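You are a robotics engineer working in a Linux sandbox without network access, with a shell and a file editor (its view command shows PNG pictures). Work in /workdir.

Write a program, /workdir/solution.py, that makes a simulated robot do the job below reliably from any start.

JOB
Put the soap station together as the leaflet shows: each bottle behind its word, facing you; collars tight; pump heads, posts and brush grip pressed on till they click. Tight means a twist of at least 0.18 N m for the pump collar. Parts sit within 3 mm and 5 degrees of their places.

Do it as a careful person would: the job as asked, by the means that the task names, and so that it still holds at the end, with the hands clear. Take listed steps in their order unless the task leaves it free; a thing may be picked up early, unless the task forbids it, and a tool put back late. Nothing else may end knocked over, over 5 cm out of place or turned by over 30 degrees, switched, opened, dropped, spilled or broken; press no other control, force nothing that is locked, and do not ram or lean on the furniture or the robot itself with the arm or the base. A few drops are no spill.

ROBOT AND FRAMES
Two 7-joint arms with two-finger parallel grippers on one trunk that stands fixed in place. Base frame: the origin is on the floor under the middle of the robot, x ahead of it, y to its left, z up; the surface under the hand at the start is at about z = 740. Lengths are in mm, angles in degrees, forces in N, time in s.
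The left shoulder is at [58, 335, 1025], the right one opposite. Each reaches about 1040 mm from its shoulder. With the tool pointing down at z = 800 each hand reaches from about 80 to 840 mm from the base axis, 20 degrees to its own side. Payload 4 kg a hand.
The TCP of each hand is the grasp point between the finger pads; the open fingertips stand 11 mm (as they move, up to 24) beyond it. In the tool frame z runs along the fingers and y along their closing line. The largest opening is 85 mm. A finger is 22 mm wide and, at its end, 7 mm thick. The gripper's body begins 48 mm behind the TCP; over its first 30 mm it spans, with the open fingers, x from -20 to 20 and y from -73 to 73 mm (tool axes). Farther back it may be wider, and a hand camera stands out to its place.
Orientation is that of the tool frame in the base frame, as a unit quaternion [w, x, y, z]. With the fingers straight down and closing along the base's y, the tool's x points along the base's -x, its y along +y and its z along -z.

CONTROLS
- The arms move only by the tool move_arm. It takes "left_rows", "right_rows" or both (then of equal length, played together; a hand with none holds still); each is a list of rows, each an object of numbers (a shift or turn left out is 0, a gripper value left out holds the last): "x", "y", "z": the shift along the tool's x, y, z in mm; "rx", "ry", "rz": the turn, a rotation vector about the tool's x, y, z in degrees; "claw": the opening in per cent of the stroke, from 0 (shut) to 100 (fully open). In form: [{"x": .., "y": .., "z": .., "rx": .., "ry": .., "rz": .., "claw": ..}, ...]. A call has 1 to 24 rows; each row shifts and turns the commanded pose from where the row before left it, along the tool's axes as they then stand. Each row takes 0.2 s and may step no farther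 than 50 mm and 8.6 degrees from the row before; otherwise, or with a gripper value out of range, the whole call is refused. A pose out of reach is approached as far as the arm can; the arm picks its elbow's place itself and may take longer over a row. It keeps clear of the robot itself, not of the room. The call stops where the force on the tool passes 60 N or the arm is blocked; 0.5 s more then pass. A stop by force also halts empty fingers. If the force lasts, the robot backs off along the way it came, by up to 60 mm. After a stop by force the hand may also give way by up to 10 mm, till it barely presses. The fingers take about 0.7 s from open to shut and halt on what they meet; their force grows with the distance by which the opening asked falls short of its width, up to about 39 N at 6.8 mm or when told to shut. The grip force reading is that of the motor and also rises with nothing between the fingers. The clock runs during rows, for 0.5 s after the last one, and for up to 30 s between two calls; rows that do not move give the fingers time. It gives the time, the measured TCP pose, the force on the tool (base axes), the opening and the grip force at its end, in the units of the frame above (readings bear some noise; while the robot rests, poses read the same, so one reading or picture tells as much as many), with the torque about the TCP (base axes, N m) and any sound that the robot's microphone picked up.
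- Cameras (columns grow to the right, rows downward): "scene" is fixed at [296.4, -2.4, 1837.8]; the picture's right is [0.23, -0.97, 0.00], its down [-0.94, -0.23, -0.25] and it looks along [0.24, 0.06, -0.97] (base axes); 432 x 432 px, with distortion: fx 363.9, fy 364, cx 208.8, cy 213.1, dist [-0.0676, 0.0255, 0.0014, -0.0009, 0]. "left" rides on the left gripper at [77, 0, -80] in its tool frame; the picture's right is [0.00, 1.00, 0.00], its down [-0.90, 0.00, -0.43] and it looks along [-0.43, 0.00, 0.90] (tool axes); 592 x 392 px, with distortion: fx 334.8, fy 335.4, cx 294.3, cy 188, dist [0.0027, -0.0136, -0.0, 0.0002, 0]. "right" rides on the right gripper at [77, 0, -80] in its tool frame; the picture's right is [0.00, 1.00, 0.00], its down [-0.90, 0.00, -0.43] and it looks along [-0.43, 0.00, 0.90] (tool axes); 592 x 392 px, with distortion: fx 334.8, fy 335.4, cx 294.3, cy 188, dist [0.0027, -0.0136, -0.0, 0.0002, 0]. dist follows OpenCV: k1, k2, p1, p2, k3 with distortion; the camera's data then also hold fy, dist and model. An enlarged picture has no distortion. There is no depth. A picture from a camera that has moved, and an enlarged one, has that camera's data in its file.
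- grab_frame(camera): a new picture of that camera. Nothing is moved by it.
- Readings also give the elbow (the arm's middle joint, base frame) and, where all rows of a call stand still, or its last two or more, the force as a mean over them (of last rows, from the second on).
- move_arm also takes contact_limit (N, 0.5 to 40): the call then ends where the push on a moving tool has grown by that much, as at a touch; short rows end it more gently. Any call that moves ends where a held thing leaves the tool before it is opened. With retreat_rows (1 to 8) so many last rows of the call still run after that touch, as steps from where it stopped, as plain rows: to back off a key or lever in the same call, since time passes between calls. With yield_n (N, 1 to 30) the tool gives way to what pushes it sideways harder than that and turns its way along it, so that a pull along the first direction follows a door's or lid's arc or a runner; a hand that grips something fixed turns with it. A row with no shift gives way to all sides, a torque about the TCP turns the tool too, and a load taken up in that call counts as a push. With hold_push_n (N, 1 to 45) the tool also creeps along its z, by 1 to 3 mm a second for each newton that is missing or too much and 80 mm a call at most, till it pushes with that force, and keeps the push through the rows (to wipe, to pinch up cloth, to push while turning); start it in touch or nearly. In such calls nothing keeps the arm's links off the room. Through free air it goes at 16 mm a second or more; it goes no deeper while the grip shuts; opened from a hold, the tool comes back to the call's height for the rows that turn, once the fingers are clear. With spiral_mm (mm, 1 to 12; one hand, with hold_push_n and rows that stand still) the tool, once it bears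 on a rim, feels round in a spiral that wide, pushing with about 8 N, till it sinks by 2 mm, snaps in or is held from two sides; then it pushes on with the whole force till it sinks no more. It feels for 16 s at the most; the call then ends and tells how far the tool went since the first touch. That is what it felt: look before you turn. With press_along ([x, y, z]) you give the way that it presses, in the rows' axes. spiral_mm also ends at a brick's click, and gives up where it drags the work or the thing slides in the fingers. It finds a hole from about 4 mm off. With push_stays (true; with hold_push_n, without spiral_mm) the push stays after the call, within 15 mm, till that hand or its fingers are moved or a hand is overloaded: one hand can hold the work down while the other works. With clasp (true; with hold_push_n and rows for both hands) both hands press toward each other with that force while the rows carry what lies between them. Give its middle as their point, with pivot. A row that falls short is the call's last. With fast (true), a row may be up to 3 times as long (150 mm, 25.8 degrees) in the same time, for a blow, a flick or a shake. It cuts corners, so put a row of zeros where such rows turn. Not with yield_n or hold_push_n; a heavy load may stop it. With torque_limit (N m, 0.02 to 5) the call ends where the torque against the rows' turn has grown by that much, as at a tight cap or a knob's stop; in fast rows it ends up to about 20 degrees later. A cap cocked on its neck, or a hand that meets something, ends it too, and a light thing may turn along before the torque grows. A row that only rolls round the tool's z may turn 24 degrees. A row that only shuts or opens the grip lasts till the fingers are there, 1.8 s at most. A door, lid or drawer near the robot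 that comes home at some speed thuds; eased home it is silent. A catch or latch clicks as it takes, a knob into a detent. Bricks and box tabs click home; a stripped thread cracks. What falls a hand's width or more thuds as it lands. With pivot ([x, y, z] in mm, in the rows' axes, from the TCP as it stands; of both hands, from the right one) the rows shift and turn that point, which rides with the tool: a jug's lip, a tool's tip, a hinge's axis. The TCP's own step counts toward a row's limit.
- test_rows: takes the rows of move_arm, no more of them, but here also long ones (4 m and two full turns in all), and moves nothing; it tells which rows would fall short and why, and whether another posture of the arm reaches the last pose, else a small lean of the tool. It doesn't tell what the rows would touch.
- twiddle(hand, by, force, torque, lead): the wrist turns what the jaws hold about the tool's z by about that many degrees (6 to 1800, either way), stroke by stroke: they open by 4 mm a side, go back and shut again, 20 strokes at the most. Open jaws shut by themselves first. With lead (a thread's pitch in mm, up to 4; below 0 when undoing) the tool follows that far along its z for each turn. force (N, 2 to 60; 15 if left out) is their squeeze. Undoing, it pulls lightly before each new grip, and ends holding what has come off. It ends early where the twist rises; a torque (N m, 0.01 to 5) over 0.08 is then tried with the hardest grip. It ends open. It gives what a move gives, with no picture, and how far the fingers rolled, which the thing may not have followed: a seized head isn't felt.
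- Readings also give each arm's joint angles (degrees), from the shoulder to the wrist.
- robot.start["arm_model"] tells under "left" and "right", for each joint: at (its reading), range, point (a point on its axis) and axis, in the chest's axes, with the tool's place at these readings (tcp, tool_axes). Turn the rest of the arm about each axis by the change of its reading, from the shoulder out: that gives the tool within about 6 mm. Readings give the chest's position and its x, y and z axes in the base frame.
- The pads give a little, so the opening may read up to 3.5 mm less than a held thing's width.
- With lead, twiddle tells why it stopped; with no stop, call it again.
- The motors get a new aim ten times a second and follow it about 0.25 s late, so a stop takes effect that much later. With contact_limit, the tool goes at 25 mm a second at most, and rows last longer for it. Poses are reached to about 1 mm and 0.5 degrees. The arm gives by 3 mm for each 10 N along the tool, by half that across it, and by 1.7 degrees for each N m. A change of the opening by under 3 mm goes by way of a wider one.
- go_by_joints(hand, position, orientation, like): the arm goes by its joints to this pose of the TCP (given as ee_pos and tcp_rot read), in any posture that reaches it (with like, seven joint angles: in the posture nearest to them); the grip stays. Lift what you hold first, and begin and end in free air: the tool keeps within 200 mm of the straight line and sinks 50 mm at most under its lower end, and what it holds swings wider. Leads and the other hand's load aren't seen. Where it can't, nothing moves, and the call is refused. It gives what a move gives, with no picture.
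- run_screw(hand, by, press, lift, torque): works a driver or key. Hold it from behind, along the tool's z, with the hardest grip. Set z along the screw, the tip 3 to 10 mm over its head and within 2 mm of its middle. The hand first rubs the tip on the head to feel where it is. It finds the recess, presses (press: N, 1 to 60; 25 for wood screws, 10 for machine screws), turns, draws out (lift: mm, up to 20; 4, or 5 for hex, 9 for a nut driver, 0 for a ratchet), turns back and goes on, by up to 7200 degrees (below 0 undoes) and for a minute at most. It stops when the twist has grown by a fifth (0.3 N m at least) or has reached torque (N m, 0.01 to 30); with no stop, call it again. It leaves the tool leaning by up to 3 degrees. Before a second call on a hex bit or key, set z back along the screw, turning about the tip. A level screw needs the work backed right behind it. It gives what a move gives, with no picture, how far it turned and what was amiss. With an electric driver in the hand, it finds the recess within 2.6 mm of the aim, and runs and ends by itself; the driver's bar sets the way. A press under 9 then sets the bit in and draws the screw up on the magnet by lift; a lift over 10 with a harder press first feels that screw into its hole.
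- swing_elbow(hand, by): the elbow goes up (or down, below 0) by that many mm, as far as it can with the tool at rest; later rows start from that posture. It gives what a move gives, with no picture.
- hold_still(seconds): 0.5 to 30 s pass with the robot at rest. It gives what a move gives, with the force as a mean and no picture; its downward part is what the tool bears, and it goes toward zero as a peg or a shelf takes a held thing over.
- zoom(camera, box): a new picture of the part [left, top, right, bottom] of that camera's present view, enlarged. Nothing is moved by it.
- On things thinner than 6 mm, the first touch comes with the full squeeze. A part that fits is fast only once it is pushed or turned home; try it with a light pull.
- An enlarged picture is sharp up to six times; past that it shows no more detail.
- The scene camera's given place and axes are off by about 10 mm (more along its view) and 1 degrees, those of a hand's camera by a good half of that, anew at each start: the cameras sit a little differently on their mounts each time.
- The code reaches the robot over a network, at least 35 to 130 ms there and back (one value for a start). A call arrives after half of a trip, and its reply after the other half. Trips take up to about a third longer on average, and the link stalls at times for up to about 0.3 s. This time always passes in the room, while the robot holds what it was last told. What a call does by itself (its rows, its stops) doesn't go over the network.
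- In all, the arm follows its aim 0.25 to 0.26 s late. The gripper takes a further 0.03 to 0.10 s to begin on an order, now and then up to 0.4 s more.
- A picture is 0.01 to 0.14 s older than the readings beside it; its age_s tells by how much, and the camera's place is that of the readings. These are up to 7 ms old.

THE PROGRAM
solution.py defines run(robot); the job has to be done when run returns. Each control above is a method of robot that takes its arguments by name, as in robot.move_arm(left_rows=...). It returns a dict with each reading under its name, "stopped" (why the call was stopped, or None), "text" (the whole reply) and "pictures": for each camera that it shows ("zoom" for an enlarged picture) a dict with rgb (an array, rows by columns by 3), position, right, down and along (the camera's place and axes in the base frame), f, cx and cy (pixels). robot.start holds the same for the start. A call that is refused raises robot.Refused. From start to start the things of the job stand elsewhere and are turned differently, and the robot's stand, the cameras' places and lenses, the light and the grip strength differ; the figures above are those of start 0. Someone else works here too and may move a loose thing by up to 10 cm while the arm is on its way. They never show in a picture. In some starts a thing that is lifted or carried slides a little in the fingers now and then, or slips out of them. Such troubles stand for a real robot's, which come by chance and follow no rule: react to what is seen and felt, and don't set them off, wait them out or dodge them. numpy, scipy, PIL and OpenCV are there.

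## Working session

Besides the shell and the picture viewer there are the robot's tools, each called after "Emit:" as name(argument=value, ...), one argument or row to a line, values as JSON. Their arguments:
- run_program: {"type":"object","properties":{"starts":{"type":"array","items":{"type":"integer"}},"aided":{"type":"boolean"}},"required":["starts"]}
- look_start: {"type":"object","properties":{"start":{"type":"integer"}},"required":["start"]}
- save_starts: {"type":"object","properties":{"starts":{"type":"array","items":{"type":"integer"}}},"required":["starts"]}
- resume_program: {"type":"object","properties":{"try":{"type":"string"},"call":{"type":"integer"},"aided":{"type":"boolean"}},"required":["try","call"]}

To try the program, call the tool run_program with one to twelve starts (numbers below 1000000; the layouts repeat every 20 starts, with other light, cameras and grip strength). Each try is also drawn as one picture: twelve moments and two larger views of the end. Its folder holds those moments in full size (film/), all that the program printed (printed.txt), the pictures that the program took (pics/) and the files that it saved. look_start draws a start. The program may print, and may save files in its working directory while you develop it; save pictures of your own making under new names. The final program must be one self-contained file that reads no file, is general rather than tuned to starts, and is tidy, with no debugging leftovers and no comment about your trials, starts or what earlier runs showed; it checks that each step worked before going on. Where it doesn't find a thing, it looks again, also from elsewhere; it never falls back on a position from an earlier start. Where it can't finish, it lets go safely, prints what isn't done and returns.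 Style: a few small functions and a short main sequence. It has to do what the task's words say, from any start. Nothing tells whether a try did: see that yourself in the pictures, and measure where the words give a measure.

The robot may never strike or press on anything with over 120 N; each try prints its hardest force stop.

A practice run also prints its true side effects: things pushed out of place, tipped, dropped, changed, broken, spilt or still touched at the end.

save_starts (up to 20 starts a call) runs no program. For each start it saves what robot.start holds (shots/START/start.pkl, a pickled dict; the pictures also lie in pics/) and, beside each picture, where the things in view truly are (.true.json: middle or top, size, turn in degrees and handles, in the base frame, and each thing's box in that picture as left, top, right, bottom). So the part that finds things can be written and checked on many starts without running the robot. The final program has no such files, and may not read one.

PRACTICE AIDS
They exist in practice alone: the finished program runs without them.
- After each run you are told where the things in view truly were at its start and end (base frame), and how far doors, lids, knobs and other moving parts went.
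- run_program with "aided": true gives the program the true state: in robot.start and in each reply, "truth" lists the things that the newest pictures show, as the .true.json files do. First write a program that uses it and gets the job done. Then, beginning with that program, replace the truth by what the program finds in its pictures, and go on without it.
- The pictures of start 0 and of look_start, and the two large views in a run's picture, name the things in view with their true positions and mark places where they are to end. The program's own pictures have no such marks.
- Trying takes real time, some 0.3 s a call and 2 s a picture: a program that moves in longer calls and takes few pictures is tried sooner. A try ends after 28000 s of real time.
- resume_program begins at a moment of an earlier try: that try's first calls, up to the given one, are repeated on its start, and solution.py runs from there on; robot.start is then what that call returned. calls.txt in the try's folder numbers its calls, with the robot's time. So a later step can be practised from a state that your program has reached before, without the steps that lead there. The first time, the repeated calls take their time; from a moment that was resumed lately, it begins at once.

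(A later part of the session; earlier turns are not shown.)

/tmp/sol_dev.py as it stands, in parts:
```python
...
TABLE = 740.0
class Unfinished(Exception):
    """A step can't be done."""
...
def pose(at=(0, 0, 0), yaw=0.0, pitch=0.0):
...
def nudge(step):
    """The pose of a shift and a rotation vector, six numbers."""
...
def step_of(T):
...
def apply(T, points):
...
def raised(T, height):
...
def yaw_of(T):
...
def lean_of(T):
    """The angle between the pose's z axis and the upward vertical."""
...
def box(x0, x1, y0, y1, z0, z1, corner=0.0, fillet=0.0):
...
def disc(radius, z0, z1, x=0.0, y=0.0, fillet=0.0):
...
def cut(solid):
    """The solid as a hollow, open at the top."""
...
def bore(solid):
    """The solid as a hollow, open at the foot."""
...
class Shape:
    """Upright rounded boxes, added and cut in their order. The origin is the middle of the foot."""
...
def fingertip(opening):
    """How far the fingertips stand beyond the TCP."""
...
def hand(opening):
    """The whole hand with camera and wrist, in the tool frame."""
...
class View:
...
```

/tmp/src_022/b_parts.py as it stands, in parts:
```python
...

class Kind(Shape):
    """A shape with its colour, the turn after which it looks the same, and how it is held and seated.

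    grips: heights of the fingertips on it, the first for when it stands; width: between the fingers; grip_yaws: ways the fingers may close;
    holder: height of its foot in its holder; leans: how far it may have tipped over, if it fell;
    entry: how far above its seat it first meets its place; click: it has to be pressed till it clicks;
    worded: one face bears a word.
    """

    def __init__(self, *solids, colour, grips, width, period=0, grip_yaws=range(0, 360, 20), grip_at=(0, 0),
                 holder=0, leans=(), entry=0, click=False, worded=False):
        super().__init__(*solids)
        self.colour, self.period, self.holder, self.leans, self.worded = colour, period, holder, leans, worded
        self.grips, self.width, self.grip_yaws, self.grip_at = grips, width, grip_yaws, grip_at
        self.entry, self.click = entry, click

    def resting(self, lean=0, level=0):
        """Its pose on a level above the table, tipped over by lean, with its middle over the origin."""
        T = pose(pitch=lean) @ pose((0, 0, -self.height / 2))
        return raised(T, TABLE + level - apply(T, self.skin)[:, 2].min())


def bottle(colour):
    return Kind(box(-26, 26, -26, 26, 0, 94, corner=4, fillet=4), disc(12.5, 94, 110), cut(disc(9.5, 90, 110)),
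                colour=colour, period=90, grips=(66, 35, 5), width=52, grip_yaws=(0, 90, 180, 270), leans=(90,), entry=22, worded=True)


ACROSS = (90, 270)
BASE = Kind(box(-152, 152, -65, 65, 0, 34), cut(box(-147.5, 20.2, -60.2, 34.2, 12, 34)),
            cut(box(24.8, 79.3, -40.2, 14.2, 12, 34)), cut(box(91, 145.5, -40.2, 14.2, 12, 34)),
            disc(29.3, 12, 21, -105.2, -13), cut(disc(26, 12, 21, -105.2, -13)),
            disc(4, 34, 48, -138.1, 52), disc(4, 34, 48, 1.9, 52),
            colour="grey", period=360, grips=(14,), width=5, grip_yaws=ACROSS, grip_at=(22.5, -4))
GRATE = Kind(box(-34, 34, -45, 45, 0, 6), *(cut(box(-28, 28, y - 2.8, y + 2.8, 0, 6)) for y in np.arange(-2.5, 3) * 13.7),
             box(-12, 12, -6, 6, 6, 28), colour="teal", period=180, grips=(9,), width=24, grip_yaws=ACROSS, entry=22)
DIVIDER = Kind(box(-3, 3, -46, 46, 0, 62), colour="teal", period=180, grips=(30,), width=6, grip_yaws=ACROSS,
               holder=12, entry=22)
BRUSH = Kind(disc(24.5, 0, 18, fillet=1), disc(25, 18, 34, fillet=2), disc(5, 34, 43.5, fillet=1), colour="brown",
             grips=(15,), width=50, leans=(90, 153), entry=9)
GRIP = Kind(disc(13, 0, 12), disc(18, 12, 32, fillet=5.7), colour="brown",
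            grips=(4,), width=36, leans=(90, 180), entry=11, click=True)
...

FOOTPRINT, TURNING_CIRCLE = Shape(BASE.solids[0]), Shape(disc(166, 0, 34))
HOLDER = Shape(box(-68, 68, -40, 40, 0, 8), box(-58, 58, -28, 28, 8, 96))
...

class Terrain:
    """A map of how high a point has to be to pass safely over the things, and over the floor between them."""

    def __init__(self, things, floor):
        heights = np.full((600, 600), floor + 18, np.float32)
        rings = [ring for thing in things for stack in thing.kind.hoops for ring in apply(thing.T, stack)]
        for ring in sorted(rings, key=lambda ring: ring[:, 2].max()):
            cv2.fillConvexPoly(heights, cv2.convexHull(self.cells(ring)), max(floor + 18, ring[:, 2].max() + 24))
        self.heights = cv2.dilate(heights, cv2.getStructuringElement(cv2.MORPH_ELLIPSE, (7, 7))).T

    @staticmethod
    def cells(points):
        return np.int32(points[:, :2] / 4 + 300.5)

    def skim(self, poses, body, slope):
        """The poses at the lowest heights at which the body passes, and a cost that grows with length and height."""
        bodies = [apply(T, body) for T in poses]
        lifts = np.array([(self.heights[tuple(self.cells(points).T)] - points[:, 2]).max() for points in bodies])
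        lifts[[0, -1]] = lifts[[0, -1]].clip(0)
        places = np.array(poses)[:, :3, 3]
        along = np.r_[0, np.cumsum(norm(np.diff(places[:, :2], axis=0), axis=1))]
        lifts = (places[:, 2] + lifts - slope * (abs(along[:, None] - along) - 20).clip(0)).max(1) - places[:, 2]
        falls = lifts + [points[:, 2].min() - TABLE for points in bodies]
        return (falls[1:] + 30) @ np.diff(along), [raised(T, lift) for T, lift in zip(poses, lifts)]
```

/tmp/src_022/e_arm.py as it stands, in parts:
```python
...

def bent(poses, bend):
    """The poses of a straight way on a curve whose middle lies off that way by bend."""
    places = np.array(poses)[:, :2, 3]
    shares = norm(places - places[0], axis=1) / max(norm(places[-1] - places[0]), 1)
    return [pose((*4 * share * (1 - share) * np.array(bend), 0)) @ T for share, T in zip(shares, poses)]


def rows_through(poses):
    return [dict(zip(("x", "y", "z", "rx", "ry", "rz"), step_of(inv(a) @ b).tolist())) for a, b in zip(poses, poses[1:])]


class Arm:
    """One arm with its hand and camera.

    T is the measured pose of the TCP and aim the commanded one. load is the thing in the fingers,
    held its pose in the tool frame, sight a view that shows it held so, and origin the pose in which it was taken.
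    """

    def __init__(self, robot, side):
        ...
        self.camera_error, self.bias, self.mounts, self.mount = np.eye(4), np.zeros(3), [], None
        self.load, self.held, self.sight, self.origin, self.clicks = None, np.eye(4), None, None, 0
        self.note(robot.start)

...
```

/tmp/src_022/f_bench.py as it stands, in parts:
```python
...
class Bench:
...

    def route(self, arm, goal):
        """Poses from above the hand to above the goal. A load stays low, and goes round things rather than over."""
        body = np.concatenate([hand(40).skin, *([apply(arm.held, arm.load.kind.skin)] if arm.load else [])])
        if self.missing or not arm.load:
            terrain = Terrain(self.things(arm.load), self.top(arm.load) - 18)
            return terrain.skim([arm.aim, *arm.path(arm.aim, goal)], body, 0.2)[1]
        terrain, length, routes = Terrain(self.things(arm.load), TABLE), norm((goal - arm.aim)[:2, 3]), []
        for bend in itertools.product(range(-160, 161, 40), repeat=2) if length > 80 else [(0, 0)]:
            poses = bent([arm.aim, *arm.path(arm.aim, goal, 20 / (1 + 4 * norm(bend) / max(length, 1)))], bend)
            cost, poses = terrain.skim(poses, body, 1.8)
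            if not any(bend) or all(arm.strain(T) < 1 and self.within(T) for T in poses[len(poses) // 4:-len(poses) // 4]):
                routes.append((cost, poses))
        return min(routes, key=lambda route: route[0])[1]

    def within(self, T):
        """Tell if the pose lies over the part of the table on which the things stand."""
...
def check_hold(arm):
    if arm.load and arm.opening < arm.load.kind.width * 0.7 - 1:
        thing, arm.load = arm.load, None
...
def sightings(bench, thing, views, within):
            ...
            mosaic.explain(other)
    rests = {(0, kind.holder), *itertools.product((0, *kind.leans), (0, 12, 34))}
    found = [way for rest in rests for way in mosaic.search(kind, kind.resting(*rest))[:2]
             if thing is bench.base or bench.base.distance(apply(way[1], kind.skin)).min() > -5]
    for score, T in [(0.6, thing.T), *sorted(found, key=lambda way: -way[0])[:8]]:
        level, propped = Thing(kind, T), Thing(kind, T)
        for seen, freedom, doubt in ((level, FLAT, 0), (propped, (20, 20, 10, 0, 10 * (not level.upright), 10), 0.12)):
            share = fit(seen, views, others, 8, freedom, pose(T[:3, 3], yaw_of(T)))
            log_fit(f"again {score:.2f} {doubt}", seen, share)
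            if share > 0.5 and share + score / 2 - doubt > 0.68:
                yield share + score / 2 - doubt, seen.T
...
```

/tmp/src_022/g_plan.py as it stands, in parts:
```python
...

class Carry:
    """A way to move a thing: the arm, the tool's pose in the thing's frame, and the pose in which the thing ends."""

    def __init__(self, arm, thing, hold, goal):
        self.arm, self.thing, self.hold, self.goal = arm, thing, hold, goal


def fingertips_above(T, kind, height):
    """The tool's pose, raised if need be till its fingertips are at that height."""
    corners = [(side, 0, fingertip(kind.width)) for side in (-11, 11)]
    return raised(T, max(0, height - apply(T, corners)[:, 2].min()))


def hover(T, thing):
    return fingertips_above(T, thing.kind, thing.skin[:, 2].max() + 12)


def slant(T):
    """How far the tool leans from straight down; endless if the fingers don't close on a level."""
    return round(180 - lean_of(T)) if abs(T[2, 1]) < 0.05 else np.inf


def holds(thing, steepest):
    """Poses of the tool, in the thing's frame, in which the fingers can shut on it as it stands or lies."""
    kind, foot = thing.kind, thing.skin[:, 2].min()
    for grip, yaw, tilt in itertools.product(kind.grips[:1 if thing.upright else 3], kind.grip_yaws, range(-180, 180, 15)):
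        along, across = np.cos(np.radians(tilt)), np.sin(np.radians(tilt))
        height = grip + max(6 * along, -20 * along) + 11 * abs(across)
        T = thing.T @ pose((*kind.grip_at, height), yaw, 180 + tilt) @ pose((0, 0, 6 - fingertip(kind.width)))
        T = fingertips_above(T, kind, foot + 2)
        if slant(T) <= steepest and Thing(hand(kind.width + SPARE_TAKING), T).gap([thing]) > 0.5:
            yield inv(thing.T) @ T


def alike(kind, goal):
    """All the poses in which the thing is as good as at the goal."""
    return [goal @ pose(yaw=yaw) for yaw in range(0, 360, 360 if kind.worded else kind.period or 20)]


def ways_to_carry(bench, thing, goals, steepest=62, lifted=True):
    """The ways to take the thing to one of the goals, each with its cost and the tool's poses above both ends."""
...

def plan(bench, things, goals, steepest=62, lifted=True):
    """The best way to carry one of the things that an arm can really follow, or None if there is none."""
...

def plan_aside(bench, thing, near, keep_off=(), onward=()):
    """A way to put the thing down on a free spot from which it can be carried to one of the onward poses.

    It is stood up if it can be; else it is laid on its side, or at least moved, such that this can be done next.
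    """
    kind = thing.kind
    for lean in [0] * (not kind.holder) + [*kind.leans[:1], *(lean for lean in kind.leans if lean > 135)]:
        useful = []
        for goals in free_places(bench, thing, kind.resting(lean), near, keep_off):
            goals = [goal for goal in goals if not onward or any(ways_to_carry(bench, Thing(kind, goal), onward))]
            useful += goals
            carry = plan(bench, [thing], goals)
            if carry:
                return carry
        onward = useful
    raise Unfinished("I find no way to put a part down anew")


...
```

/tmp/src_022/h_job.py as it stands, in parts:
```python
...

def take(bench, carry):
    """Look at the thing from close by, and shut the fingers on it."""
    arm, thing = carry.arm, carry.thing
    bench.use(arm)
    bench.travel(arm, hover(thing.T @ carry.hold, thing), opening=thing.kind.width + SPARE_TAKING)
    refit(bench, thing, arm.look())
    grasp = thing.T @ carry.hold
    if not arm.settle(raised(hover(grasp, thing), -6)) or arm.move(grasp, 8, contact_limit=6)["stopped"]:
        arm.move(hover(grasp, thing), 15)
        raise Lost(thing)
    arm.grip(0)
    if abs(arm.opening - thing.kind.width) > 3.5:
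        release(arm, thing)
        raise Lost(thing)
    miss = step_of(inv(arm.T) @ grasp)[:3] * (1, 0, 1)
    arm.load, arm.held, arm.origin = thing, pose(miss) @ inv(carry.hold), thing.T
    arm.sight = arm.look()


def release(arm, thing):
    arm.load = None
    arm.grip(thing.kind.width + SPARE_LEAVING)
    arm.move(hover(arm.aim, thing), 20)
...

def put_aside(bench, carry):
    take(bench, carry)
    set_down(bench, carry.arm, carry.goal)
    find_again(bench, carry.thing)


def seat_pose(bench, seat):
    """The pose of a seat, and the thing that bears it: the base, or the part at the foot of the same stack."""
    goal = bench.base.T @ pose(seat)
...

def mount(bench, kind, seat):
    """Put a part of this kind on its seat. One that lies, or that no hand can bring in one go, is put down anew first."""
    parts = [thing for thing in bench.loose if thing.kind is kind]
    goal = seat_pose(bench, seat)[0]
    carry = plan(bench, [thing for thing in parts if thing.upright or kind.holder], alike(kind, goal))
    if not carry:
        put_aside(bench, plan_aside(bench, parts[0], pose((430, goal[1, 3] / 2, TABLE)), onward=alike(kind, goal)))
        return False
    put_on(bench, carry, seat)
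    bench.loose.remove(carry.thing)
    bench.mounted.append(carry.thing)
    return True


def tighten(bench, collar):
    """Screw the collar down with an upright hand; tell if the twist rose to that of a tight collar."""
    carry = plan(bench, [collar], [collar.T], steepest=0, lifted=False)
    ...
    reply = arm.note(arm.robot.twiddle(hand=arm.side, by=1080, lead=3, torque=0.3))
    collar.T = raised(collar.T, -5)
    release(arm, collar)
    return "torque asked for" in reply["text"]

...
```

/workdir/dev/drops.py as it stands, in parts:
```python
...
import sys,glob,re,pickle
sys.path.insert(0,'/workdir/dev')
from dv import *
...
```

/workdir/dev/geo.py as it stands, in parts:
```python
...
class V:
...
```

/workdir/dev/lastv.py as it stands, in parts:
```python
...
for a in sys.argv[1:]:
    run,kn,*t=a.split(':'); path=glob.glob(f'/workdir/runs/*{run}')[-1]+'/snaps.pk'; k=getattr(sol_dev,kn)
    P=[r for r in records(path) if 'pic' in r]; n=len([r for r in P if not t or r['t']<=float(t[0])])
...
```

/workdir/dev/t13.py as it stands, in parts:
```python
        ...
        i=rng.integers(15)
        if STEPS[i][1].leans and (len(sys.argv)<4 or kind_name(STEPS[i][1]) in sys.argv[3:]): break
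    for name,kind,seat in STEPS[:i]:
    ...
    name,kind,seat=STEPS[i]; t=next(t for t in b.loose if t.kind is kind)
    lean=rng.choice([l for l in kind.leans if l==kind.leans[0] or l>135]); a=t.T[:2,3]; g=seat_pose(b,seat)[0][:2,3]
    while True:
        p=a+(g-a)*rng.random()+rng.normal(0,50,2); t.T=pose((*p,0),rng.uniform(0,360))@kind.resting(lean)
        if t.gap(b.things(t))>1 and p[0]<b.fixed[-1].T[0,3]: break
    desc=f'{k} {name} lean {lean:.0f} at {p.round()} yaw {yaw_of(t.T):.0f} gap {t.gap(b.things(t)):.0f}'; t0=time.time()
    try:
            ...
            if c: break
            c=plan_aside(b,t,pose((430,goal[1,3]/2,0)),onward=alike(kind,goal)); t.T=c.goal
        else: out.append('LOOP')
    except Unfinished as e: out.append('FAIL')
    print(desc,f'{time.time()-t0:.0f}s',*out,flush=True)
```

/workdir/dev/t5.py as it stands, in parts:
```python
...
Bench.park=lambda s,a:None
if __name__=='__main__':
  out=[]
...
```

View /tmp/m.png

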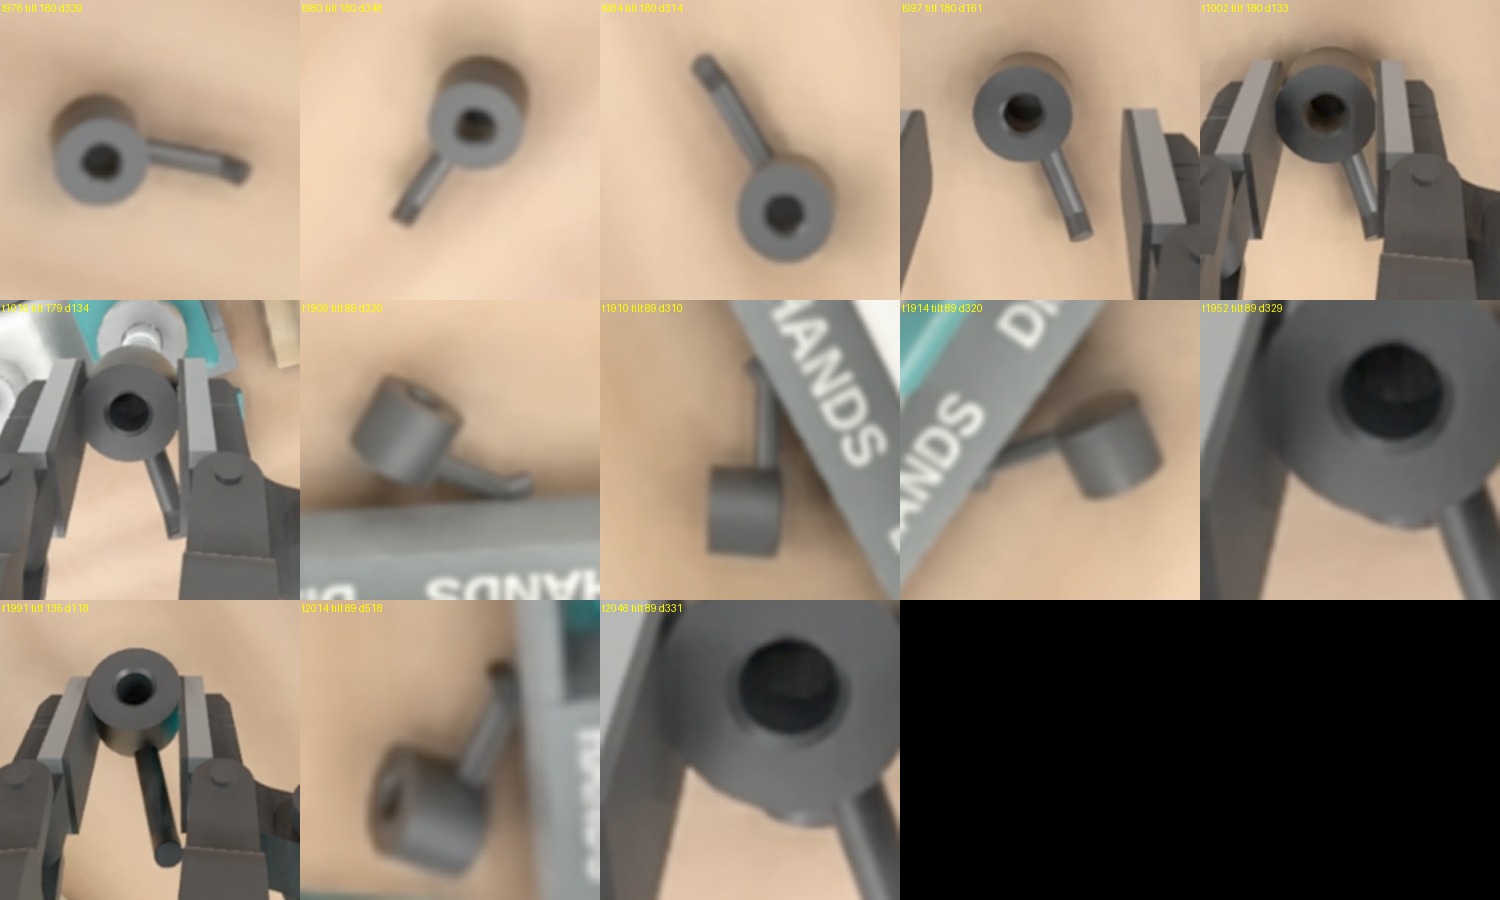

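```bash
cd /workdir
cat > /tmp/p.py <<'EOF'
import sys; sys.path.insert(0,'/workdir/dev')
from sub import *
s=open('/workdir/src/b_parts.py').read()
i=s.index('class Kind(Shape):'); j=s.index('FOOTPRINT, TURNING_CIRCLE')
s=s[:i]+'''class Kind(Shape):
    """A shape with its colour, the turn after which it looks the same, and how it is held and seated.

    grips: places to hold it; spare_grips: more of them for when it has fallen; holder: height of its foot in its holder;
    rests: the ways (lean, spin) it may be put on the table, the best first; propped: other ways in which it may lie;
    entry: how far above its seat it first meets its place; click: it has to be pressed till it clicks;
    worded: one face bears a word.
    """

    def __init__(self, *solids, colour, grips, spare_grips=(), period=0, holder=0, rests=((0, 0),), propped=(),
                 entry=0, click=False, worded=False):
        super().__init__(*solids)
        self.colour, self.period, self.grips, self.spare_grips, self.holder = colour, period, grips, spare_grips, holder
        self.rests, self.propped, self.entry, self.click, self.worded = rests, propped, entry, click, worded

    def resting(self, lean=0, spin=0, level=0):
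        """Its pose on a level above the table, spun about its axis and then tipped over by lean."""
        T = pose(pitch=lean) @ pose((0, 0, -self.height / 2), spin)
        return raised(T, TABLE + level - apply(T, self.skin)[:, 2].min())


def places(width, heights, yaws=range(0, 360, 20), at=(0, 0), roll=0):
    """Places to hold a thing: the width there, and the pose that the fingertips reach, with y along their closing line."""
    return [(width, nudge((*at, height, roll, 0, 0)) @ pose(yaw=yaw)) for height in heights for yaw in yaws]


def bottle(colour):
    return Kind(box(-26, 26, -26, 26, 0, 94, corner=4, fillet=4), disc(12.5, 94, 110), cut(disc(9.5, 90, 110)),
                colour=colour, period=90, grips=places(52, [66], ALONG + ACROSS), spare_grips=places(52, [35, 5], ALONG + ACROSS),
                rests=[STANDING, LYING], propped=[(90, 20), (90, -20)], entry=22, worded=True)


ALONG, ACROSS = (0, 180), (90, 270)
STANDING, LYING, UPSIDE_DOWN = (0, 0), (90, 0), (180, 0)
BASE = Kind(box(-152, 152, -65, 65, 0, 34), cut(box(-147.5, 20.2, -60.2, 34.2, 12, 34)),
            cut(box(24.8, 79.3, -40.2, 14.2, 12, 34)), cut(box(91, 145.5, -40.2, 14.2, 12, 34)),
            disc(29.3, 12, 21, -105.2, -13), cut(disc(26, 12, 21, -105.2, -13)),
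            disc(4, 34, 48, -138.1, 52), disc(4, 34, 48, 1.9, 52),
            colour="grey", period=360, grips=places(5, [14], ACROSS, (22.5, -4)))
GRATE = Kind(box(-34, 34, -45, 45, 0, 6), *(cut(box(-28, 28, y - 2.8, y + 2.8, 0, 6)) for y in np.arange(-2.5, 3) * 13.7),
             box(-12, 12, -6, 6, 6, 28), colour="teal", period=180, grips=places(24, [9], ACROSS), entry=22)
DIVIDER = Kind(box(-3, 3, -46, 46, 0, 62), colour="teal", period=180, holder=12, grips=places(6, [30], ACROSS),
               spare_grips=places(62, [31], ALONG, (0, 13), 90) + places(62, [31], ALONG, (0, -13), -90),
               rests=[(90, 90), LYING], entry=22)
BRUSH = Kind(disc(24.5, 0, 18, fillet=1), disc(25, 18, 34, fillet=2), disc(5, 34, 43.5, fillet=1), colour="brown",
             grips=places(50, [15]), rests=[STANDING, LYING, (153, 0)], entry=9)
GRIP = Kind(disc(13, 0, 12), disc(18, 12, 32, fillet=5.7), colour="brown",
            grips=places(36, [4]), rests=[STANDING, LYING, UPSIDE_DOWN], entry=11, click=True)
WHITE, TEAL = bottle("white"), bottle("teal")
INSERT = Kind(disc(2.7, 0, 62), disc(8, 62, 86), disc(12.5, 86, 88), disc(7, 88, 102), disc(4.5, 102, 120), colour="steel",
              holder=10, grips=places(14, [91]), spare_grips=places(16, [58]) + places(5.4, [35]),
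              rests=[(83.4, 0)], propped=[(68, 0), (102, 0)], entry=86)
COLLAR = Kind(disc(16.5, 0, 18, fillet=1), bore(disc(14, 0, 14.5)), cut(disc(7.7, 14.5, 18)), colour="steel",
              grips=places(34, [2.5]), rests=[STANDING, LYING, UPSIDE_DOWN], entry=42)
HEAD = Kind(disc(12.5, 0, 19, fillet=2), box(-3, 3, -40, -11, 11, 17, corner=3, fillet=3), bore(disc(5, 0, 12)),
            colour="black", period=360, grips=places(25, [2.5], [*range(70, 111, 10), *range(250, 291, 10)]),
            spare_grips=places(52, [2.5], (15, 165, 195, 345), (0, -14)),
            rests=[STANDING, (90, 15), (90, 165), UPSIDE_DOWN], entry=12, click=True)
POST = Kind(disc(7.5, 0, 105), disc(4, 105, 118), colour="steel", holder=12, grips=places(15, [75]),
            spare_grips=places(15, [45, 10]), rests=[LYING], propped=[(72, 0), (105, 0)], entry=13, click=True)
RAIL = Kind(box(-83, 83, -9, 9, 0, 12, corner=2, fillet=1), cut(disc(4.5, 0, 12, -70)), cut(disc(4.5, 0, 12, 70)),
            colour="teal", period=180, grips=places(18, [2.5], ALONG), entry=13)

'''+s[j:]
open('/workdir/src/b_parts.py','w').write(s)
func('b_parts.py','Terrain','''
class Terrain:
    """A map of how high a point has to be to pass safely over the things, and over the floor between them."""

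    def __init__(self, things, floor):
        heights = np.full((600, 600), floor + 18, np.float32)
        rings = [ring for thing in things for stack in thing.kind.hoops for ring in apply(thing.T, stack)]
        for ring in sorted(rings, key=lambda ring: ring[:, 2].max()):
            cv2.fillConvexPoly(heights, cv2.convexHull(self.cells(ring)), max(floor + 18, ring[:, 2].max() + 24))
        self.heights = cv2.dilate(heights, cv2.getStructuringElement(cv2.MORPH_ELLIPSE, (7, 7))).T
        self.crowding = cv2.blur(np.float32(self.heights > floor + 19), (25, 25))

    @staticmethod
    def cells(points):
        return np.int32(points[:, :2] / 4 + 300.5)

    def skim(self, poses, body, slope):
        """A cost that grows with length, height and crowding, and the poses at the lowest heights at which the body passes."""
        bodies, centres = [apply(T, body) for T in poses], np.array(poses)[:, :3, 3]
        lifts = np.array([(self.heights[tuple(self.cells(points).T)] - points[:, 2]).max() for points in bodies])
        lifts[[0, -1]] = lifts[[0, -1]].clip(0)
        along = np.r_[0, np.cumsum(norm(np.diff(centres[:, :2], axis=0), axis=1))]
        lifts = (centres[:, 2] + lifts - slope * (abs(along[:, None] - along) - 20).clip(0)).max(1) - centres[:, 2]
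        risks = 30 + lifts + [points[:, 2].min() - TABLE for points in bodies] + 120 * self.crowding[tuple(self.cells(centres).T)]
        return risks[1:] @ np.diff(along), [raised(T, lift) for T, lift in zip(poses, lifts)]
''')
func('e_arm.py','bent','''
def bent(poses, bend):
    """The poses of a straight way on a curve whose middle lies off that way by bend, in parts of its length."""
    gone = norm(np.array(poses)[:, :2, 3] - poses[0][:2, 3], axis=1)
    return [pose((*4 * way * (1 - way / max(gone[-1], 1)) * np.array(bend), 0)) @ T for way, T in zip(gone, poses)]


def thinned(poses, pace):
    """As few of the poses as keep each step within pace and 8 degrees."""
    kept = poses[:1]
    for T, following in zip(poses[1:], poses[2:]):
        step = step_of(inv(kept[-1]) @ following)
        if norm(step[:3]) > pace or norm(step[3:]) > 8:
            kept.append(T)
    return kept + poses[-1:]
''')
func('f_bench.py','route','''
    def route(self, arm, goal):
        """Poses from above the hand to above the goal. A load stays low, and goes round things rather than over."""
        body = np.concatenate([hand(40).skin, *([apply(arm.held, arm.load.kind.skin)] if arm.load else [])])
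        if self.missing or not arm.load:
            terrain = Terrain(self.things(arm.load), self.top(arm.load) - 18)
            return terrain.skim([arm.aim, *arm.path(arm.aim, goal)], body, 0.2)[1]
        terrain, straight = Terrain(self.things(arm.load), TABLE), [arm.aim, *arm.path(arm.aim, goal, 5, 2.5)]
        routes = [terrain.skim(straight, body, 1.8)]
        for bend in itertools.product(np.linspace(-0.6, 0.6, 7), repeat=2):
            cost, poses = terrain.skim(bent(straight, bend), body, 1.8)
            if all(arm.strain(T) < 1 and self.within(T) for T in poses[len(poses) // 4:-len(poses) // 4]):
                routes.append((cost, poses))
        return thinned(min(routes, key=lambda route: route[0])[1], 30)
''','    ')
sub('e_arm.py','''    T is the measured pose of the TCP and aim the commanded one. load is the thing in the fingers,
    held its pose in the tool frame, sight a view that shows it held so, and origin the pose in which it was taken.
''','''    T is the measured pose of the TCP and aim the commanded one. load is the thing in the fingers, width its width there,
    held its pose in the tool frame, sight a view that shows it held so, and origin the pose in which it was taken.
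''')
sub('e_arm.py','self.load, self.held, self.sight, self.origin, self.clicks = None, np.eye(4), None, None, 0','self.load, self.width, self.held, self.sight, self.origin, self.clicks = None, 0, np.eye(4), None, None, 0')
sub('f_bench.py','arm.opening < arm.load.kind.width * 0.7 - 1','arm.opening < arm.width * 0.7 - 1')
sub('f_bench.py','''    rests = {(0, kind.holder), *itertools.product((0, *kind.leans), (0, 12, 34))}
''','''    rests = {(*rest, level) for rest in (STANDING, *kind.rests, *kind.propped) for level in (0, 12, 34)} | {(0, 0, kind.holder)}
''')
sub('f_bench.py','''(propped, (20, 20, 10, 0, 10 * (not level.upright), 10), 0.12)):''','''(propped, (20, 20, 10, tip, tip, 10), 0.06)):''')
sub('f_bench.py','''        level, propped = Thing(kind, T), Thing(kind, T)
''','''        level, propped, tip = Thing(kind, T), Thing(kind, T), 10 * (lean_of(T) > 30)
''')
sub('f_bench.py','''share + score / 2 - doubt > 0.68''','''share + score / 2 - doubt > 0.7''')
s=open('/workdir/src/g_plan.py').read()
i=s.index('class Carry:'); j=s.index('def plan(bench')
s=s[:i]+'''class Carry:
    """A way to move a thing: the arm, the tool's pose in the thing's frame, the width there, and the thing's last pose."""

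    def __init__(self, arm, thing, hold, width, goal):
        self.arm, self.thing, self.hold, self.width, self.goal = arm, thing, hold, width, goal


def fingertips_above(T, height, opening=40):
    """The tool's pose, raised if need be till its fingertips are at that height."""
    corners = [(side, 0, fingertip(opening)) for side in (-11, 11)]
    return raised(T, max(0, height - apply(T, corners)[:, 2].min()))


def hover(T, thing):
    return fingertips_above(T, thing.skin[:, 2].max() + 12)


def slant(T):
    """How far the tool leans from straight down; endless if the fingers close far off a level."""
    return round(180 - lean_of(T)) if abs(T[2, 1]) < 0.35 else np.inf


def holds(thing, steepest):
    """Poses of the tool in the thing's frame in which the fingers can shut on it as it rests, each with the width."""
    kind, foot = thing.kind, thing.skin[:, 2].min()
    grips = kind.grips if thing.upright else [*kind.grips, *kind.spare_grips]
    for (width, place), tilt in itertools.product(grips, range(-180, 180, 15)):
        along, across = np.cos(np.radians(tilt)), np.sin(np.radians(tilt))
        rise = max(6 * along, -20 * along) + 11 * abs(across) + 2 * across ** 2
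        T = thing.T @ place @ pose((0, 0, rise), pitch=180 + tilt) @ pose((0, 0, 6 - fingertip(width)))
        T = fingertips_above(T, foot + 2, width)
        if slant(T) <= steepest and all(Thing(hand(width + spare), T).gap([thing]) > 0.5 for spare in (SPARE_TAKING, 4)):
            yield inv(thing.T) @ T, width


def alike(kind, goal):
    """All the poses in which the thing is as good as at the goal."""
    goals = [goal @ pose(yaw=yaw) for yaw in range(0, 360, 360 if kind.worded else kind.period or 20)]
    return goals + [T @ pose((0, 0, kind.height), pitch=180) for T in goals if kind is DIVIDER]


def ways_to_carry(bench, thing, goals, steepest=62, lifted=True):
    """The ways to take the thing to one of the goals, each with its cost and the tool's poses above both ends."""
    top, known = bench.top(thing), {}

    def cramp(T, opening):
        key = opening, *T.round(2).flat
        if key not in known:
            open_hand = Thing(hand(opening), T)
            gap = open_hand.gap(bench.things(thing)) if open_hand.skin[:, 2].min() > TABLE + 1 else 0
            known[key] = (4 / gap) ** 2 if gap > 1.5 else np.inf
        return known[key]

    for (hold, width), arm in itertools.product(holds(thing, steepest), bench.arms):
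        start = thing.T @ hold
        if arm.strain(start) == np.inf or cramp(start, width + SPARE_TAKING) == np.inf:
            continue
        for goal in goals:
            end = goal @ hold
            high = [raised(T, top + (max(hold[2, 3], 24) if lifted else 24) - T[2, 3]) for T in (start, end)]
            cost = sum(arm.strain(T) for T in (start, end, *high)) / 2 if slant(end) <= steepest else np.inf
            if cost < np.inf and cramp(end, width + SPARE_LEAVING) < np.inf:
                cost += cramp(start, width + SPARE_TAKING) + cramp(end, width + SPARE_LEAVING)
                cost += (slant(start) ** 2 + slant(end) ** 2) / 1800 + abs(arm.wind(start) - arm.wind(end)) / 600
                yield cost + 0.1 * (arm is not bench.active), Carry(arm, thing, hold, width, goal), high


'''+s[j:]
open('/workdir/src/g_plan.py','w').write(s)
func('g_plan.py','plan_aside','''
def plan_aside(bench, thing, near, keep_off=(), onward=()):
    """A way to put the thing on a free spot from which it can be carried to one of the onward poses, or None.

    It gets its best rest if that can be done; else the next one, at a spot from which a better one can be reached.
    """
    useful = []
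    for rest in thing.kind.rests:
        onward = list(useful) or onward
        for goals in free_places(bench, thing, thing.kind.resting(*rest), near, keep_off):
            goals = [goal for goal in goals if not onward or any(ways_to_carry(bench, Thing(thing.kind, goal), onward))]
            useful += goals
            carry = plan(bench, [thing], goals)
            if carry:
                return carry
    return None
''')
func('h_job.py','take','''
def take(bench, carry):
    """Look at the thing from close by, and shut the fingers on it."""
    arm, thing = carry.arm, carry.thing
    bench.use(arm)
    bench.travel(arm, hover(thing.T @ carry.hold, thing), opening=carry.width + SPARE_TAKING)
    refit(bench, thing, arm.look())
    grasp = thing.T @ carry.hold
    if not arm.settle(raised(hover(grasp, thing), -6)) or arm.move(grasp, 8, contact_limit=6)["stopped"]:
        arm.move(hover(grasp, thing), 15)
        raise Lost(thing)
    arm.grip(0)
    if abs(arm.opening - carry.width) > 3.5:
        release(arm, thing)
        raise Lost(thing)
    miss = step_of(inv(arm.T) @ grasp)[:3] * (1, 0, 1)
    arm.load, arm.width, arm.held, arm.origin = thing, carry.width, pose(miss) @ inv(carry.hold), thing.T
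    arm.sight = arm.look()
''')
sub('h_job.py','arm.grip(thing.kind.width + SPARE_LEAVING)','arm.grip(arm.opening + SPARE_LEAVING + 0.5)')
sub('h_job.py','''    collar.T = raised(collar.T, -5)
    release(arm, collar)
''','''    collar.T = raised(collar.T, -5)
    arm.move(hover(arm.T, collar), 20)
''')
func('h_job.py','put_aside','''
def put_aside(bench, carry):
    if not carry:
        raise Unfinished("I find no way to take a part and put it down anew")
    take(bench, carry)
    set_down(bench, carry.arm, carry.goal)
    find_again(bench, carry.thing)
''')
func('h_job.py','clear','''
def clear(bench, ground, *but):
    """Put a part aside that stands on this ground; tell if none is left."""
    for thing in bench.loose:
        if thing not in but and not thing.kind.holder and clearance(thing.skin, ground).min() < 8:
            put_aside(bench, plan_aside(bench, thing, thing.T, keep_off=ground))
            return False
    return True
''')
func('h_job.py','mount','''
def mount(bench, kind, seat):
    """Put a part of this kind on its seat. One that no hand can bring in one go is put down anew, or given room."""
    parts = [thing for thing in bench.loose if thing.kind is kind]
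    goals = alike(kind, seat_pose(bench, seat)[0])
    carry = plan(bench, [thing for thing in parts if thing.upright or kind.holder], goals)
    if carry:
        put_on(bench, carry, seat)
        bench.loose.remove(carry.thing)
        bench.mounted.append(carry.thing)
        return True
    carry = plan_aside(bench, parts[0], pose((430, goals[0][1, 3] / 2, TABLE)), onward=goals)
    if carry or clear(bench, [Thing(Shape(disc(kind.span + 40, 0, 99)), pose((*parts[0].skin.mean(0)[:2], TABLE)))], parts[0]):
        put_aside(bench, carry)
    return False
''')
EOF
python /tmp/p.py; ./build.sh; python dev/lint.py; grep -n "kind.width\|\.leans\|resting(" src/*.py
```

```text
1435 solution.py
src/b_parts.py:20:    def resting(self, lean=0, spin=0, level=0):
src/f_bench.py:93:    found = Mosaic(views, *BOUNDS).search(BASE, BASE.resting())
src/f_bench.py:114:        found = mosaic.search(kind, kind.resting(level=kind.holder), area)
src/f_bench.py:214:    found = [way for rest in rests for way in mosaic.search(kind, kind.resting(*rest))[:2]
src/g_plan.py:109:        for goals in free_places(bench, thing, thing.kind.resting(*rest), near, keep_off):
```

```bash
cd /workdir && cat > /tmp/p.py <<'EOF'
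import sys; sys.path.insert(0,'/workdir/dev')
from sub import *
sub('g_plan.py','''        if slant(T) <= steepest and all(Thing(hand(width + spare), T).gap([thing]) > 0.5 for spare in (SPARE_TAKING, 4)):
''','''        if slant(T) <= steepest and pinches(T, width, thing):
''')
sub('g_plan.py','''def holds(thing, steepest):''','''def pinches(T, width, thing):
    """Tell if both pads, and nothing else of the hand, meet the thing as the fingers shut to that width."""
    pad = np.array(list(itertools.product(range(-10, 11, 2), [width / 2], fingertip(width) - np.arange(1, 24, 2))))
    return (all(thing.distance(apply(T, pad * (1, side, 1))).min() < 1 for side in (1, -1))
            and all(Thing(hand(width + spare), T).gap([thing]) > 0.5 for spare in (SPARE_TAKING, 4)))


def holds(thing, steepest):''')
sub('b_parts.py','rests=[STANDING, (90, 15), (90, 165), UPSIDE_DOWN]','rests=[STANDING, (90, 15), (90, 165), (90, -70), UPSIDE_DOWN]')
sub('f_bench.py','share = fit(seen, views, others, 8, freedom, pose(T[:3, 3], yaw_of(T)))','share = fit(seen, views, others, 8, freedom)')
EOF
python /tmp/p.py; cat > /tmp/h.py <<'EOF'
import sys; sys.path.insert(0,'/workdir/dev')
from dv import *
from collections import Counter
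for k in [BASE,GRATE,DIVIDER,BRUSH,GRIP,WHITE,INSERT,COLLAR,HEAD,POST,RAIL]:
    for rest in dict.fromkeys([STANDING,*k.rests]):
        t=Thing(k,k.resting(*rest)); t0=time.time(); H=list(holds(t,62))
        c=Counter((w,round(180-lean_of(h))) for h,w in H)
        print(kind_name(k),rest,f'{time.time()-t0:.1f}s',' '.join(f'w{w:.0f}t{a}x{n}' for (w,a),n in sorted(c.items())))
EOF
python /tmp/h.py
```

```text
BASE (0, 0) 0.1s w5t0x2 w5t15x4 w5t30x4 w5t45x2 w5t60x2
GRATE (0, 0) 0.1s w24t0x2 w24t15x4 w24t30x4 w24t45x4 w24t60x4
DIVIDER (0, 0) 0.1s w6t0x2 w6t15x4 w6t30x4 w6t45x4 w6t60x4
DIVIDER (90, 90) 0.1s w6t30x2 w6t45x2 w6t60x2 w6t75x2 w6t90x2 w6t105x2 w6t120x2 w62t90x28
DIVIDER (90, 0) 0.1s w62t90x36
BRUSH (0, 0) 0.4s w50t0x18 w50t15x36 w50t30x36 w50t45x36 w50t60x36
BRUSH (90, 0) 0.2s w50t30x6 w50t45x6 w50t60x6 w50t75x6 w50t90x6 w50t105x6 w50t120x6 w50t135x6 w50t150x6
BRUSH (153, 0) 0.2s w50t105x10 w50t120x6 w50t135x6 w50t150x12 w50t165x16 w50t180x10
GRIP (0, 0) 0.3s w36t0x18 w36t15x36 w36t30x36 w36t45x36 w36t60x36
GRIP (90, 0) 0.1s w36t30x6 w36t45x6 w36t60x6 w36t75x6 w36t90x6 w36t105x6 w36t120x6 w36t135x6 w36t150x6
GRIP (180, 0) 0.3s w36t120x36 w36t135x36 w36t150x36 w36t165x36 w36t180x18
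WHITE (0, 0) 0.1s w52t0x4 w52t15x8 w52t30x8 w52t45x8 w52t60x8
WHITE (90, 0) 0.1s w52t30x2 w52t45x4 w52t60x6 w52t75x6 w52t90x6 w52t105x6 w52t120x6 w52t135x2 w52t150x2
INSERT (0, 0) 0.5s w14t0x18 w14t15x36 w14t30x36 w14t45x36 w14t60x36
INSERT (83.4, 0) 0.5s w5t90x6 w14t30x6 w14t45x6 w14t60x6 w14t75x6 w14t90x6 w14t105x6 w14t120x6 w14t135x6 w16t75x6 w16t90x6
COLLAR (0, 0) 0.3s w34t0x18 w34t15x36 w34t30x36 w34t45x36 w34t60x36
COLLAR (90, 0) 0.1s w34t30x6 w34t45x6 w34t60x6 w34t75x6 w34t90x6 w34t105x6 w34t120x6 w34t135x6 w34t150x6
COLLAR (180, 0) 0.3s w34t120x36 w34t135x36 w34t150x36 w34t165x36 w34t180x18
HEAD (0, 0) 0.2s w25t0x10 w25t15x20 w25t30x20 w25t45x20 w25t60x20
HEAD (90, 15) 0.0s w52t30x2 w52t90x2 w52t105x2
HEAD (90, 165) 0.0s w52t30x2 w52t90x2 w52t105x2
HEAD (90, -70) 0.1s w25t30x6 w25t45x6 w25t60x6 w25t75x4 w25t90x6 w25t105x6 w25t120x4 w25t135x6 w25t150x6
HEAD (180, 0) 0.2s w25t120x20 w25t135x20 w25t150x20 w25t165x20 w25t180x10 w52t135x4 w52t150x4 w52t165x4 w52t180x4
POST (0, 0) 0.4s w15t0x18 w15t15x36 w15t30x36 w15t45x36 w15t60x36
POST (90, 0) 0.3s w15t30x6 w15t45x6 w15t60x6 w15t75x18 w15t90x18 w15t105x18 w15t120x6 w15t135x6 w15t150x6
RAIL (0, 0) 0.1s w18t0x2 w18t15x4 w18t30x4 w18t45x4 w18t60x4
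```

```bash
cd /workdir && python - <<'EOF'
s=open('dev/t13.py').read()
s=s.replace("STEPS[i][1].leans and","STEPS[i][1] not in (RAIL,GRATE) and")
s=s.replace("lean=rng.choice([l for l in kind.leans if l==kind.leans[0] or l>135])","R=[r for r in kind.rests if r not in((0,0),(90,90),(90,-70))]; lean=R[rng.integers(len(R))]")
s=s.replace("kind.resting(lean)","kind.resting(*lean)").replace("{lean:.0f}","{lean}").replace("onward=alike(kind,goal)); t.T=c.goal","onward=alike(kind,goal))\n            if not c: raise Unfinished()\n            t.T=c.goal")
open('dev/t13.py','w').write(s)
EOF
(timeout 550 python dev/t13.py 1 12 HEAD > /tmp/a.txt 2>&1 &  (timeout 250 python dev/t13.py 2 12 DIVIDER; timeout 300 python dev/t13.py 2 20 INSERT POST | grep -E "FAIL|LOOP") > /tmp/b.txt 2>&1; wait); cat /tmp/a.txt /tmp/b.txt
```

```text
8 HANDS pump head lean (180, 0) at [345. 321.] yaw 152 gap 30 69s l60,30>90/3.0 l45,45>0/3.4 l0,0>0/0.4
5 HANDS pump head lean (180, 0) at [405.  77.] yaw 163 gap 30 60s l60,30>90/2.8 r30,60>0/2.9 r0,0>0/0.3
10 HANDS pump head lean (90, 15) at [ 459. -107.] yaw -99 gap 1 152s FAIL
5 DISHES pump head lean (90, 15) at [391. -56.] yaw -129 gap 30 6s l60,30>0/3.5 r0,0>0/0.5
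14 DISHES pump head lean (90, 165) at [351. 365.] yaw 136 gap 30 41s l0,0>90/0.4 l60,30>0/2.9 l0,0>0/0.2
6 DISHES pump head lean (90, 165) at [508. 244.] yaw 110 gap 30 48s l0,0>90/0.3 r60,30>0/3.3 r0,0>0/0.6
15 HANDS pump head lean (90, 165) at [548. -54.] yaw -178 gap 14 45s r0,0>90/0.3 l60,30>0/4.1 l0,0>0/0.2
11 HANDS pump head lean (90, 165) at [233. -36.] yaw -88 gap 30 37s l0,0>90/0.3 l60,30>0/4.1 l0,0>0/0.3
6 HANDS pump head lean (90, 15) at [721. 103.] yaw 40 gap 24 25s l15,15>90/1.3 r60,30>0/2.7 r0,0>0/0.4
12 DISHES pump head lean (90, 15) at [ 477. -245.] yaw -75 gap 13 22s r0,0>90/0.3 r60,30>0/2.7 r0,0>0/0.1
15 sponge divider lean (90, 0) at [ 580. -117.] yaw 21 gap 8 22s FAIL
6 sponge divider lean (90, 0) at [ 591. -178.] yaw -30 gap 4 22s FAIL
8 sponge divider lean (90, 0) at [428. 137.] yaw 175 gap 28 4s l30,60>90/4.0 r45,45>0/2.9
8 sponge divider lean (90, 0) at [448. 220.] yaw -180 gap 11 28s FAIL
14 sponge divider lean (90, 0) at [406. -22.] yaw -65 gap 11 4s l45,45>90/2.6 r45,45>0/2.7
1 sponge divider lean (90, 0) at [417.  30.] yaw 48 gap 7 4s r30,60>90/3.3 r30,60>0/2.8
1 sponge divider lean (90, 0) at [444.  23.] yaw -6 gap 3 23s FAIL
0 sponge divider lean (90, 0) at [514.  61.] yaw 7 gap 7 24s FAIL
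17 sponge divider lean (90, 0) at [ 744. -211.] yaw 178 gap 17 3s r45,45>90/6.8 l45,45>0/2.6
14 sponge divider lean (90, 0) at [412. -59.] yaw 26 gap 10 4s l45,45>90/3.3 r30,60>0/3.0
10 sponge divider lean (90, 0) at [ 426. -171.] yaw -36 gap 6 24s FAIL
6 sponge divider lean (90, 0) at [ 569. -197.] yaw 0 gap 5 24s FAIL
8 right post lean (90, 0) at [635.  92.] yaw -97 gap 6 46s FAIL
6 DISHES insert lean (83.4, 0) at [749. 353.] yaw 87 gap 26 51s FAIL
11 left post lean (90, 0) at [580. 131.] yaw -95 gap 2 53s FAIL
7 DISHES insert lean (83.4, 0) at [718.  96.] yaw -95 gap 2 51s FAIL
```

```bash
cd /workdir && cat > dev/t7.py <<'EOF'
# offline test of sightings on recorded pictures: t7.py run:t0:t1:KIND ...
import sys; sys.path.insert(0,'/workdir/dev')
from dv import *
class B:
    def __init__(s,th): s.all=th; s.fixed=[]; s.mounted=[]; s.base=next((t for t in th if t.kind is BASE),Thing(BASE,pose()))
    def things(s,*but): return [t for t in s.all if t not in but]
def test(run,t0,t1,kn,within=200):
    path=glob.glob(f'/workdir/runs/*{run}')[-1]+'/snaps.pk'
    P=[r for r in records(path) if 'pic' in r]; idx=[i for i,r in enumerate(P) if t0<=r['t']<=t1][:3]
    V,arms=load(path,'run',set(idx)); V=[v for v in V if v]; kind=getattr(sol_dev,kn)
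    tr=[t for v in V for t in v.truth]; aim=V[0].T[:3,3]+V[0].T[:3,2]*(V[0].T[2,3]-TABLE)/-V[0].T[2,2]
    mine=sorted([t for t in tr if NAMES.get(t['name']) is kind],key=lambda t:norm(aim[:2]-t['centre'][:2])+30*(t['tilt']<20))[0]
    th=true_things([t for t in tr if t['tilt']<20 and (t['name']!=mine['name'] or norm(np.subtract(t['centre'],mine['centre']))>8)]); thing=Thing(kind,pose((aim[0],aim[1],900)))
    b=B(th+[thing]); t=time.time(); sol_dev.log_fit=lambda *a:None
    f=sorted(sightings(b,thing,V,within),key=lambda w:-w[0]); out=[]
    for m,T in f:
        c=apply(T,(0,-14.6*(kind is HEAD),kind.height/2))
        if not any(norm(c-o[1])<3 and abs(o[2]-lean_of(T))<8 for o in out): out.append((m,c,lean_of(T)))
    print(run[-3:],kn,'true',mine['centre'],mine['tilt'],f'{time.time()-t:.0f}s',*[f"| {m:.2f} {(c-mine['centre']).round()} {l:.0f}" for m,c,l in out[:3]],flush=True)
    return [overlay(V[0],[Thing(kind,f[0][1])],3,crop=300)] if f else []
if __name__=='__main__':
    ims=[]
    for a in sys.argv[1:]:
        r,t0,t1,k=a.split(':'); ims+=test(r,float(t0),float(t1),k)
    if ims: sheet(ims,['']*len(ims),'/tmp/m.png',6)
EOF
cat > dev/cases.txt <<'EOF'
023_start140:481:524:INSERT 023_start141:184:214:DIVIDER 023_start141:653:680:COLLAR 023_start141:966:990:HEAD 023_start141:1903:1925:HEAD 023_start142:427:450:INSERT 023_start142:789:812:POST 023_start147:160:188:DIVIDER 023_start147:1624:1640:TEAL 023_start147:1696:1716:POST 023_start150:714:735:POST 023_start140:702:725:HEAD 023_start145:1307:1330:HEAD 023_start145:379:400:WHITE 023_start145:712:735:INSERT 023_start141:601:625:COLLAR 021_start101:409:430:INSERT 021_start100:223:237:GRIP 021_start105:190:210:BRUSH 021_start107:218:247:BRUSH 021_start102:774:800:POST 021_start106:481:524:INSERT
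EOF
cat dev/cases.txt | xargs -n 11 -P 2 python dev/t7.py
```

```text
140 HEAD true [519.0, -23.0, 749.0] 0 17s | 1.11 [-1. -0.  0.] 0 | 0.84 [ 0. -3.  4.] 90 | 0.76 [-1. -0.  0.] 180
145 HEAD true [377.0, 31.0, 749.0] 0 39s | 1.18 [-0. -1.  0.] 0 | 0.79 [-1. -0.  0.] 180 | 0.72 [ 2. -2.  4.] 93
140 INSERT true [572.0, 51.0, 775.0] 99 59s
145 WHITE true [375.0, 317.0, 766.0] 90 7s | 1.06 [-0. -0.  0.] 90 | 0.87 [ -6. -15.   0.] 90
145 INSERT true [480.0, -106.0, 749.0] 83 11s | 1.07 [ 1. -1.  1.] 83
141 COLLAR true [490.0, -105.0, 783.0] 0 5s | 0.99 [-1.  0.  0.] 0 | 0.78 [199. 169. -28.] 90 | 0.76 [193. 160. -15.] 90
101 INSERT true [571.0, 212.0, 762.0] 71 7s | 0.99 [-1. -2.  1.] 70 | 0.75 [-1.  1. -0.] 83
100 GRIP true [732.0, 162.0, 758.0] 90 4s | 0.97 [ 0. -0. -0.] 90
105 BRUSH true [450.0, -365.0, 761.0] 153 5s
107 BRUSH true [474.0, -66.0, 761.0] 153 8s
102 POST true [497.0, 21.0, 817.0] 0 15s | 0.73 [162.  65. -70.] 90
106 INSERT true [814.0, -160.0, 749.0] 83 14s | 1.02 [ 0. -1.  1.] 83Traceback (most recent call last):
  File "/workdir/dev/t7.py", line 24, in <module>
    r,t0,t1,k=a.split(':'); ims+=test(r,float(t0),float(t1),k)
                                 ~~~~^^^^^^^^^^^^^^^^^^^^^^^^^
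  File "/workdir/dev/t7.py", line 13, in test
    th=true_things([t for t in tr if t['tilt']<20 and (t['name']!=mine['name'] or norm(np.subtract(t['centre'],mine['centre']))>8)]); thing=Thing(kind,pose((aim[0],aim[1],900)))
                                     ~^^^^^^^^
KeyError: 'tilt'
```

```bash
cd /workdir && sed -i "s/tr=\[t for v in V for t in v.truth\]/tr=[t for v in V for t in v.truth if 'tilt' in t]/" dev/t7.py && cut -d' ' -f2-11 dev/cases.txt | xargs -n 5 -P 2 python dev/t7.py; python dev/lastv.py 021_start105:BRUSH:200 021_start105:BRUSH:210 021_start107:BRUSH:230 021_start107:BRUSH:247 021_start100:GRIP:237 023_start140:INSERT:495
```

```text
141 DIVIDER true [544.0, 53.0, 781.0] 99 8s | 1.01 [ 1. -0. -0.] 80 | 0.75 [ 1. -1. -4.] 90
141 COLLAR true [658.0, 123.0, 757.0] 144 15s | 0.76 [169. -72.  33.] 90
141 HEAD true [415.0, 238.0, 749.0] 180 28s | 1.20 [1. 0. 0.] 180 | 1.03 [1. 0. 0.] 0 | 0.76 [-2. -1. -0.] 90
142 POST true [614.0, -85.0, 770.0] 66 64s | 0.88 [1. 0. 0.] 68 | 0.79 [13. -3. -4.] 112 | 0.75 [ 3. -2.  7.] 72
147 DIVIDER true [623.0, -59.0, 777.0] 90 13s | 1.23 [-0. -1.  0.] 90
141 HEAD true [470.0, -51.0, 749.0] 89 26s | 0.98 [-1.  1. -0.] 90
147 TEAL true [448.0, 37.0, 774.0] 90 43s | 0.94 [-1.  0. -2.] 90 | 0.73 [-0. -4. -7.] 90 | 0.71 [15. -2. -2.] 90
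147 POST true [552.0, -381.0, 756.0] 101 44s | 0.92 [ 0. -1.  0.] 101 | 0.81 [-1. -1.  3.] 105 | 0.81 [-1. -2. -9.] 90
142 INSERT true [617.0, -115.0, 749.0] 83 89s | 0.99 [1. 0. 1.] 83
150 POST true [549.0, -258.0, 811.0] 0 15s | 0.85 [109. 105. -64.] 90 | 0.85 [103.  75. -64.] 90 | 0.71 [109. 105. -67.] 93
```

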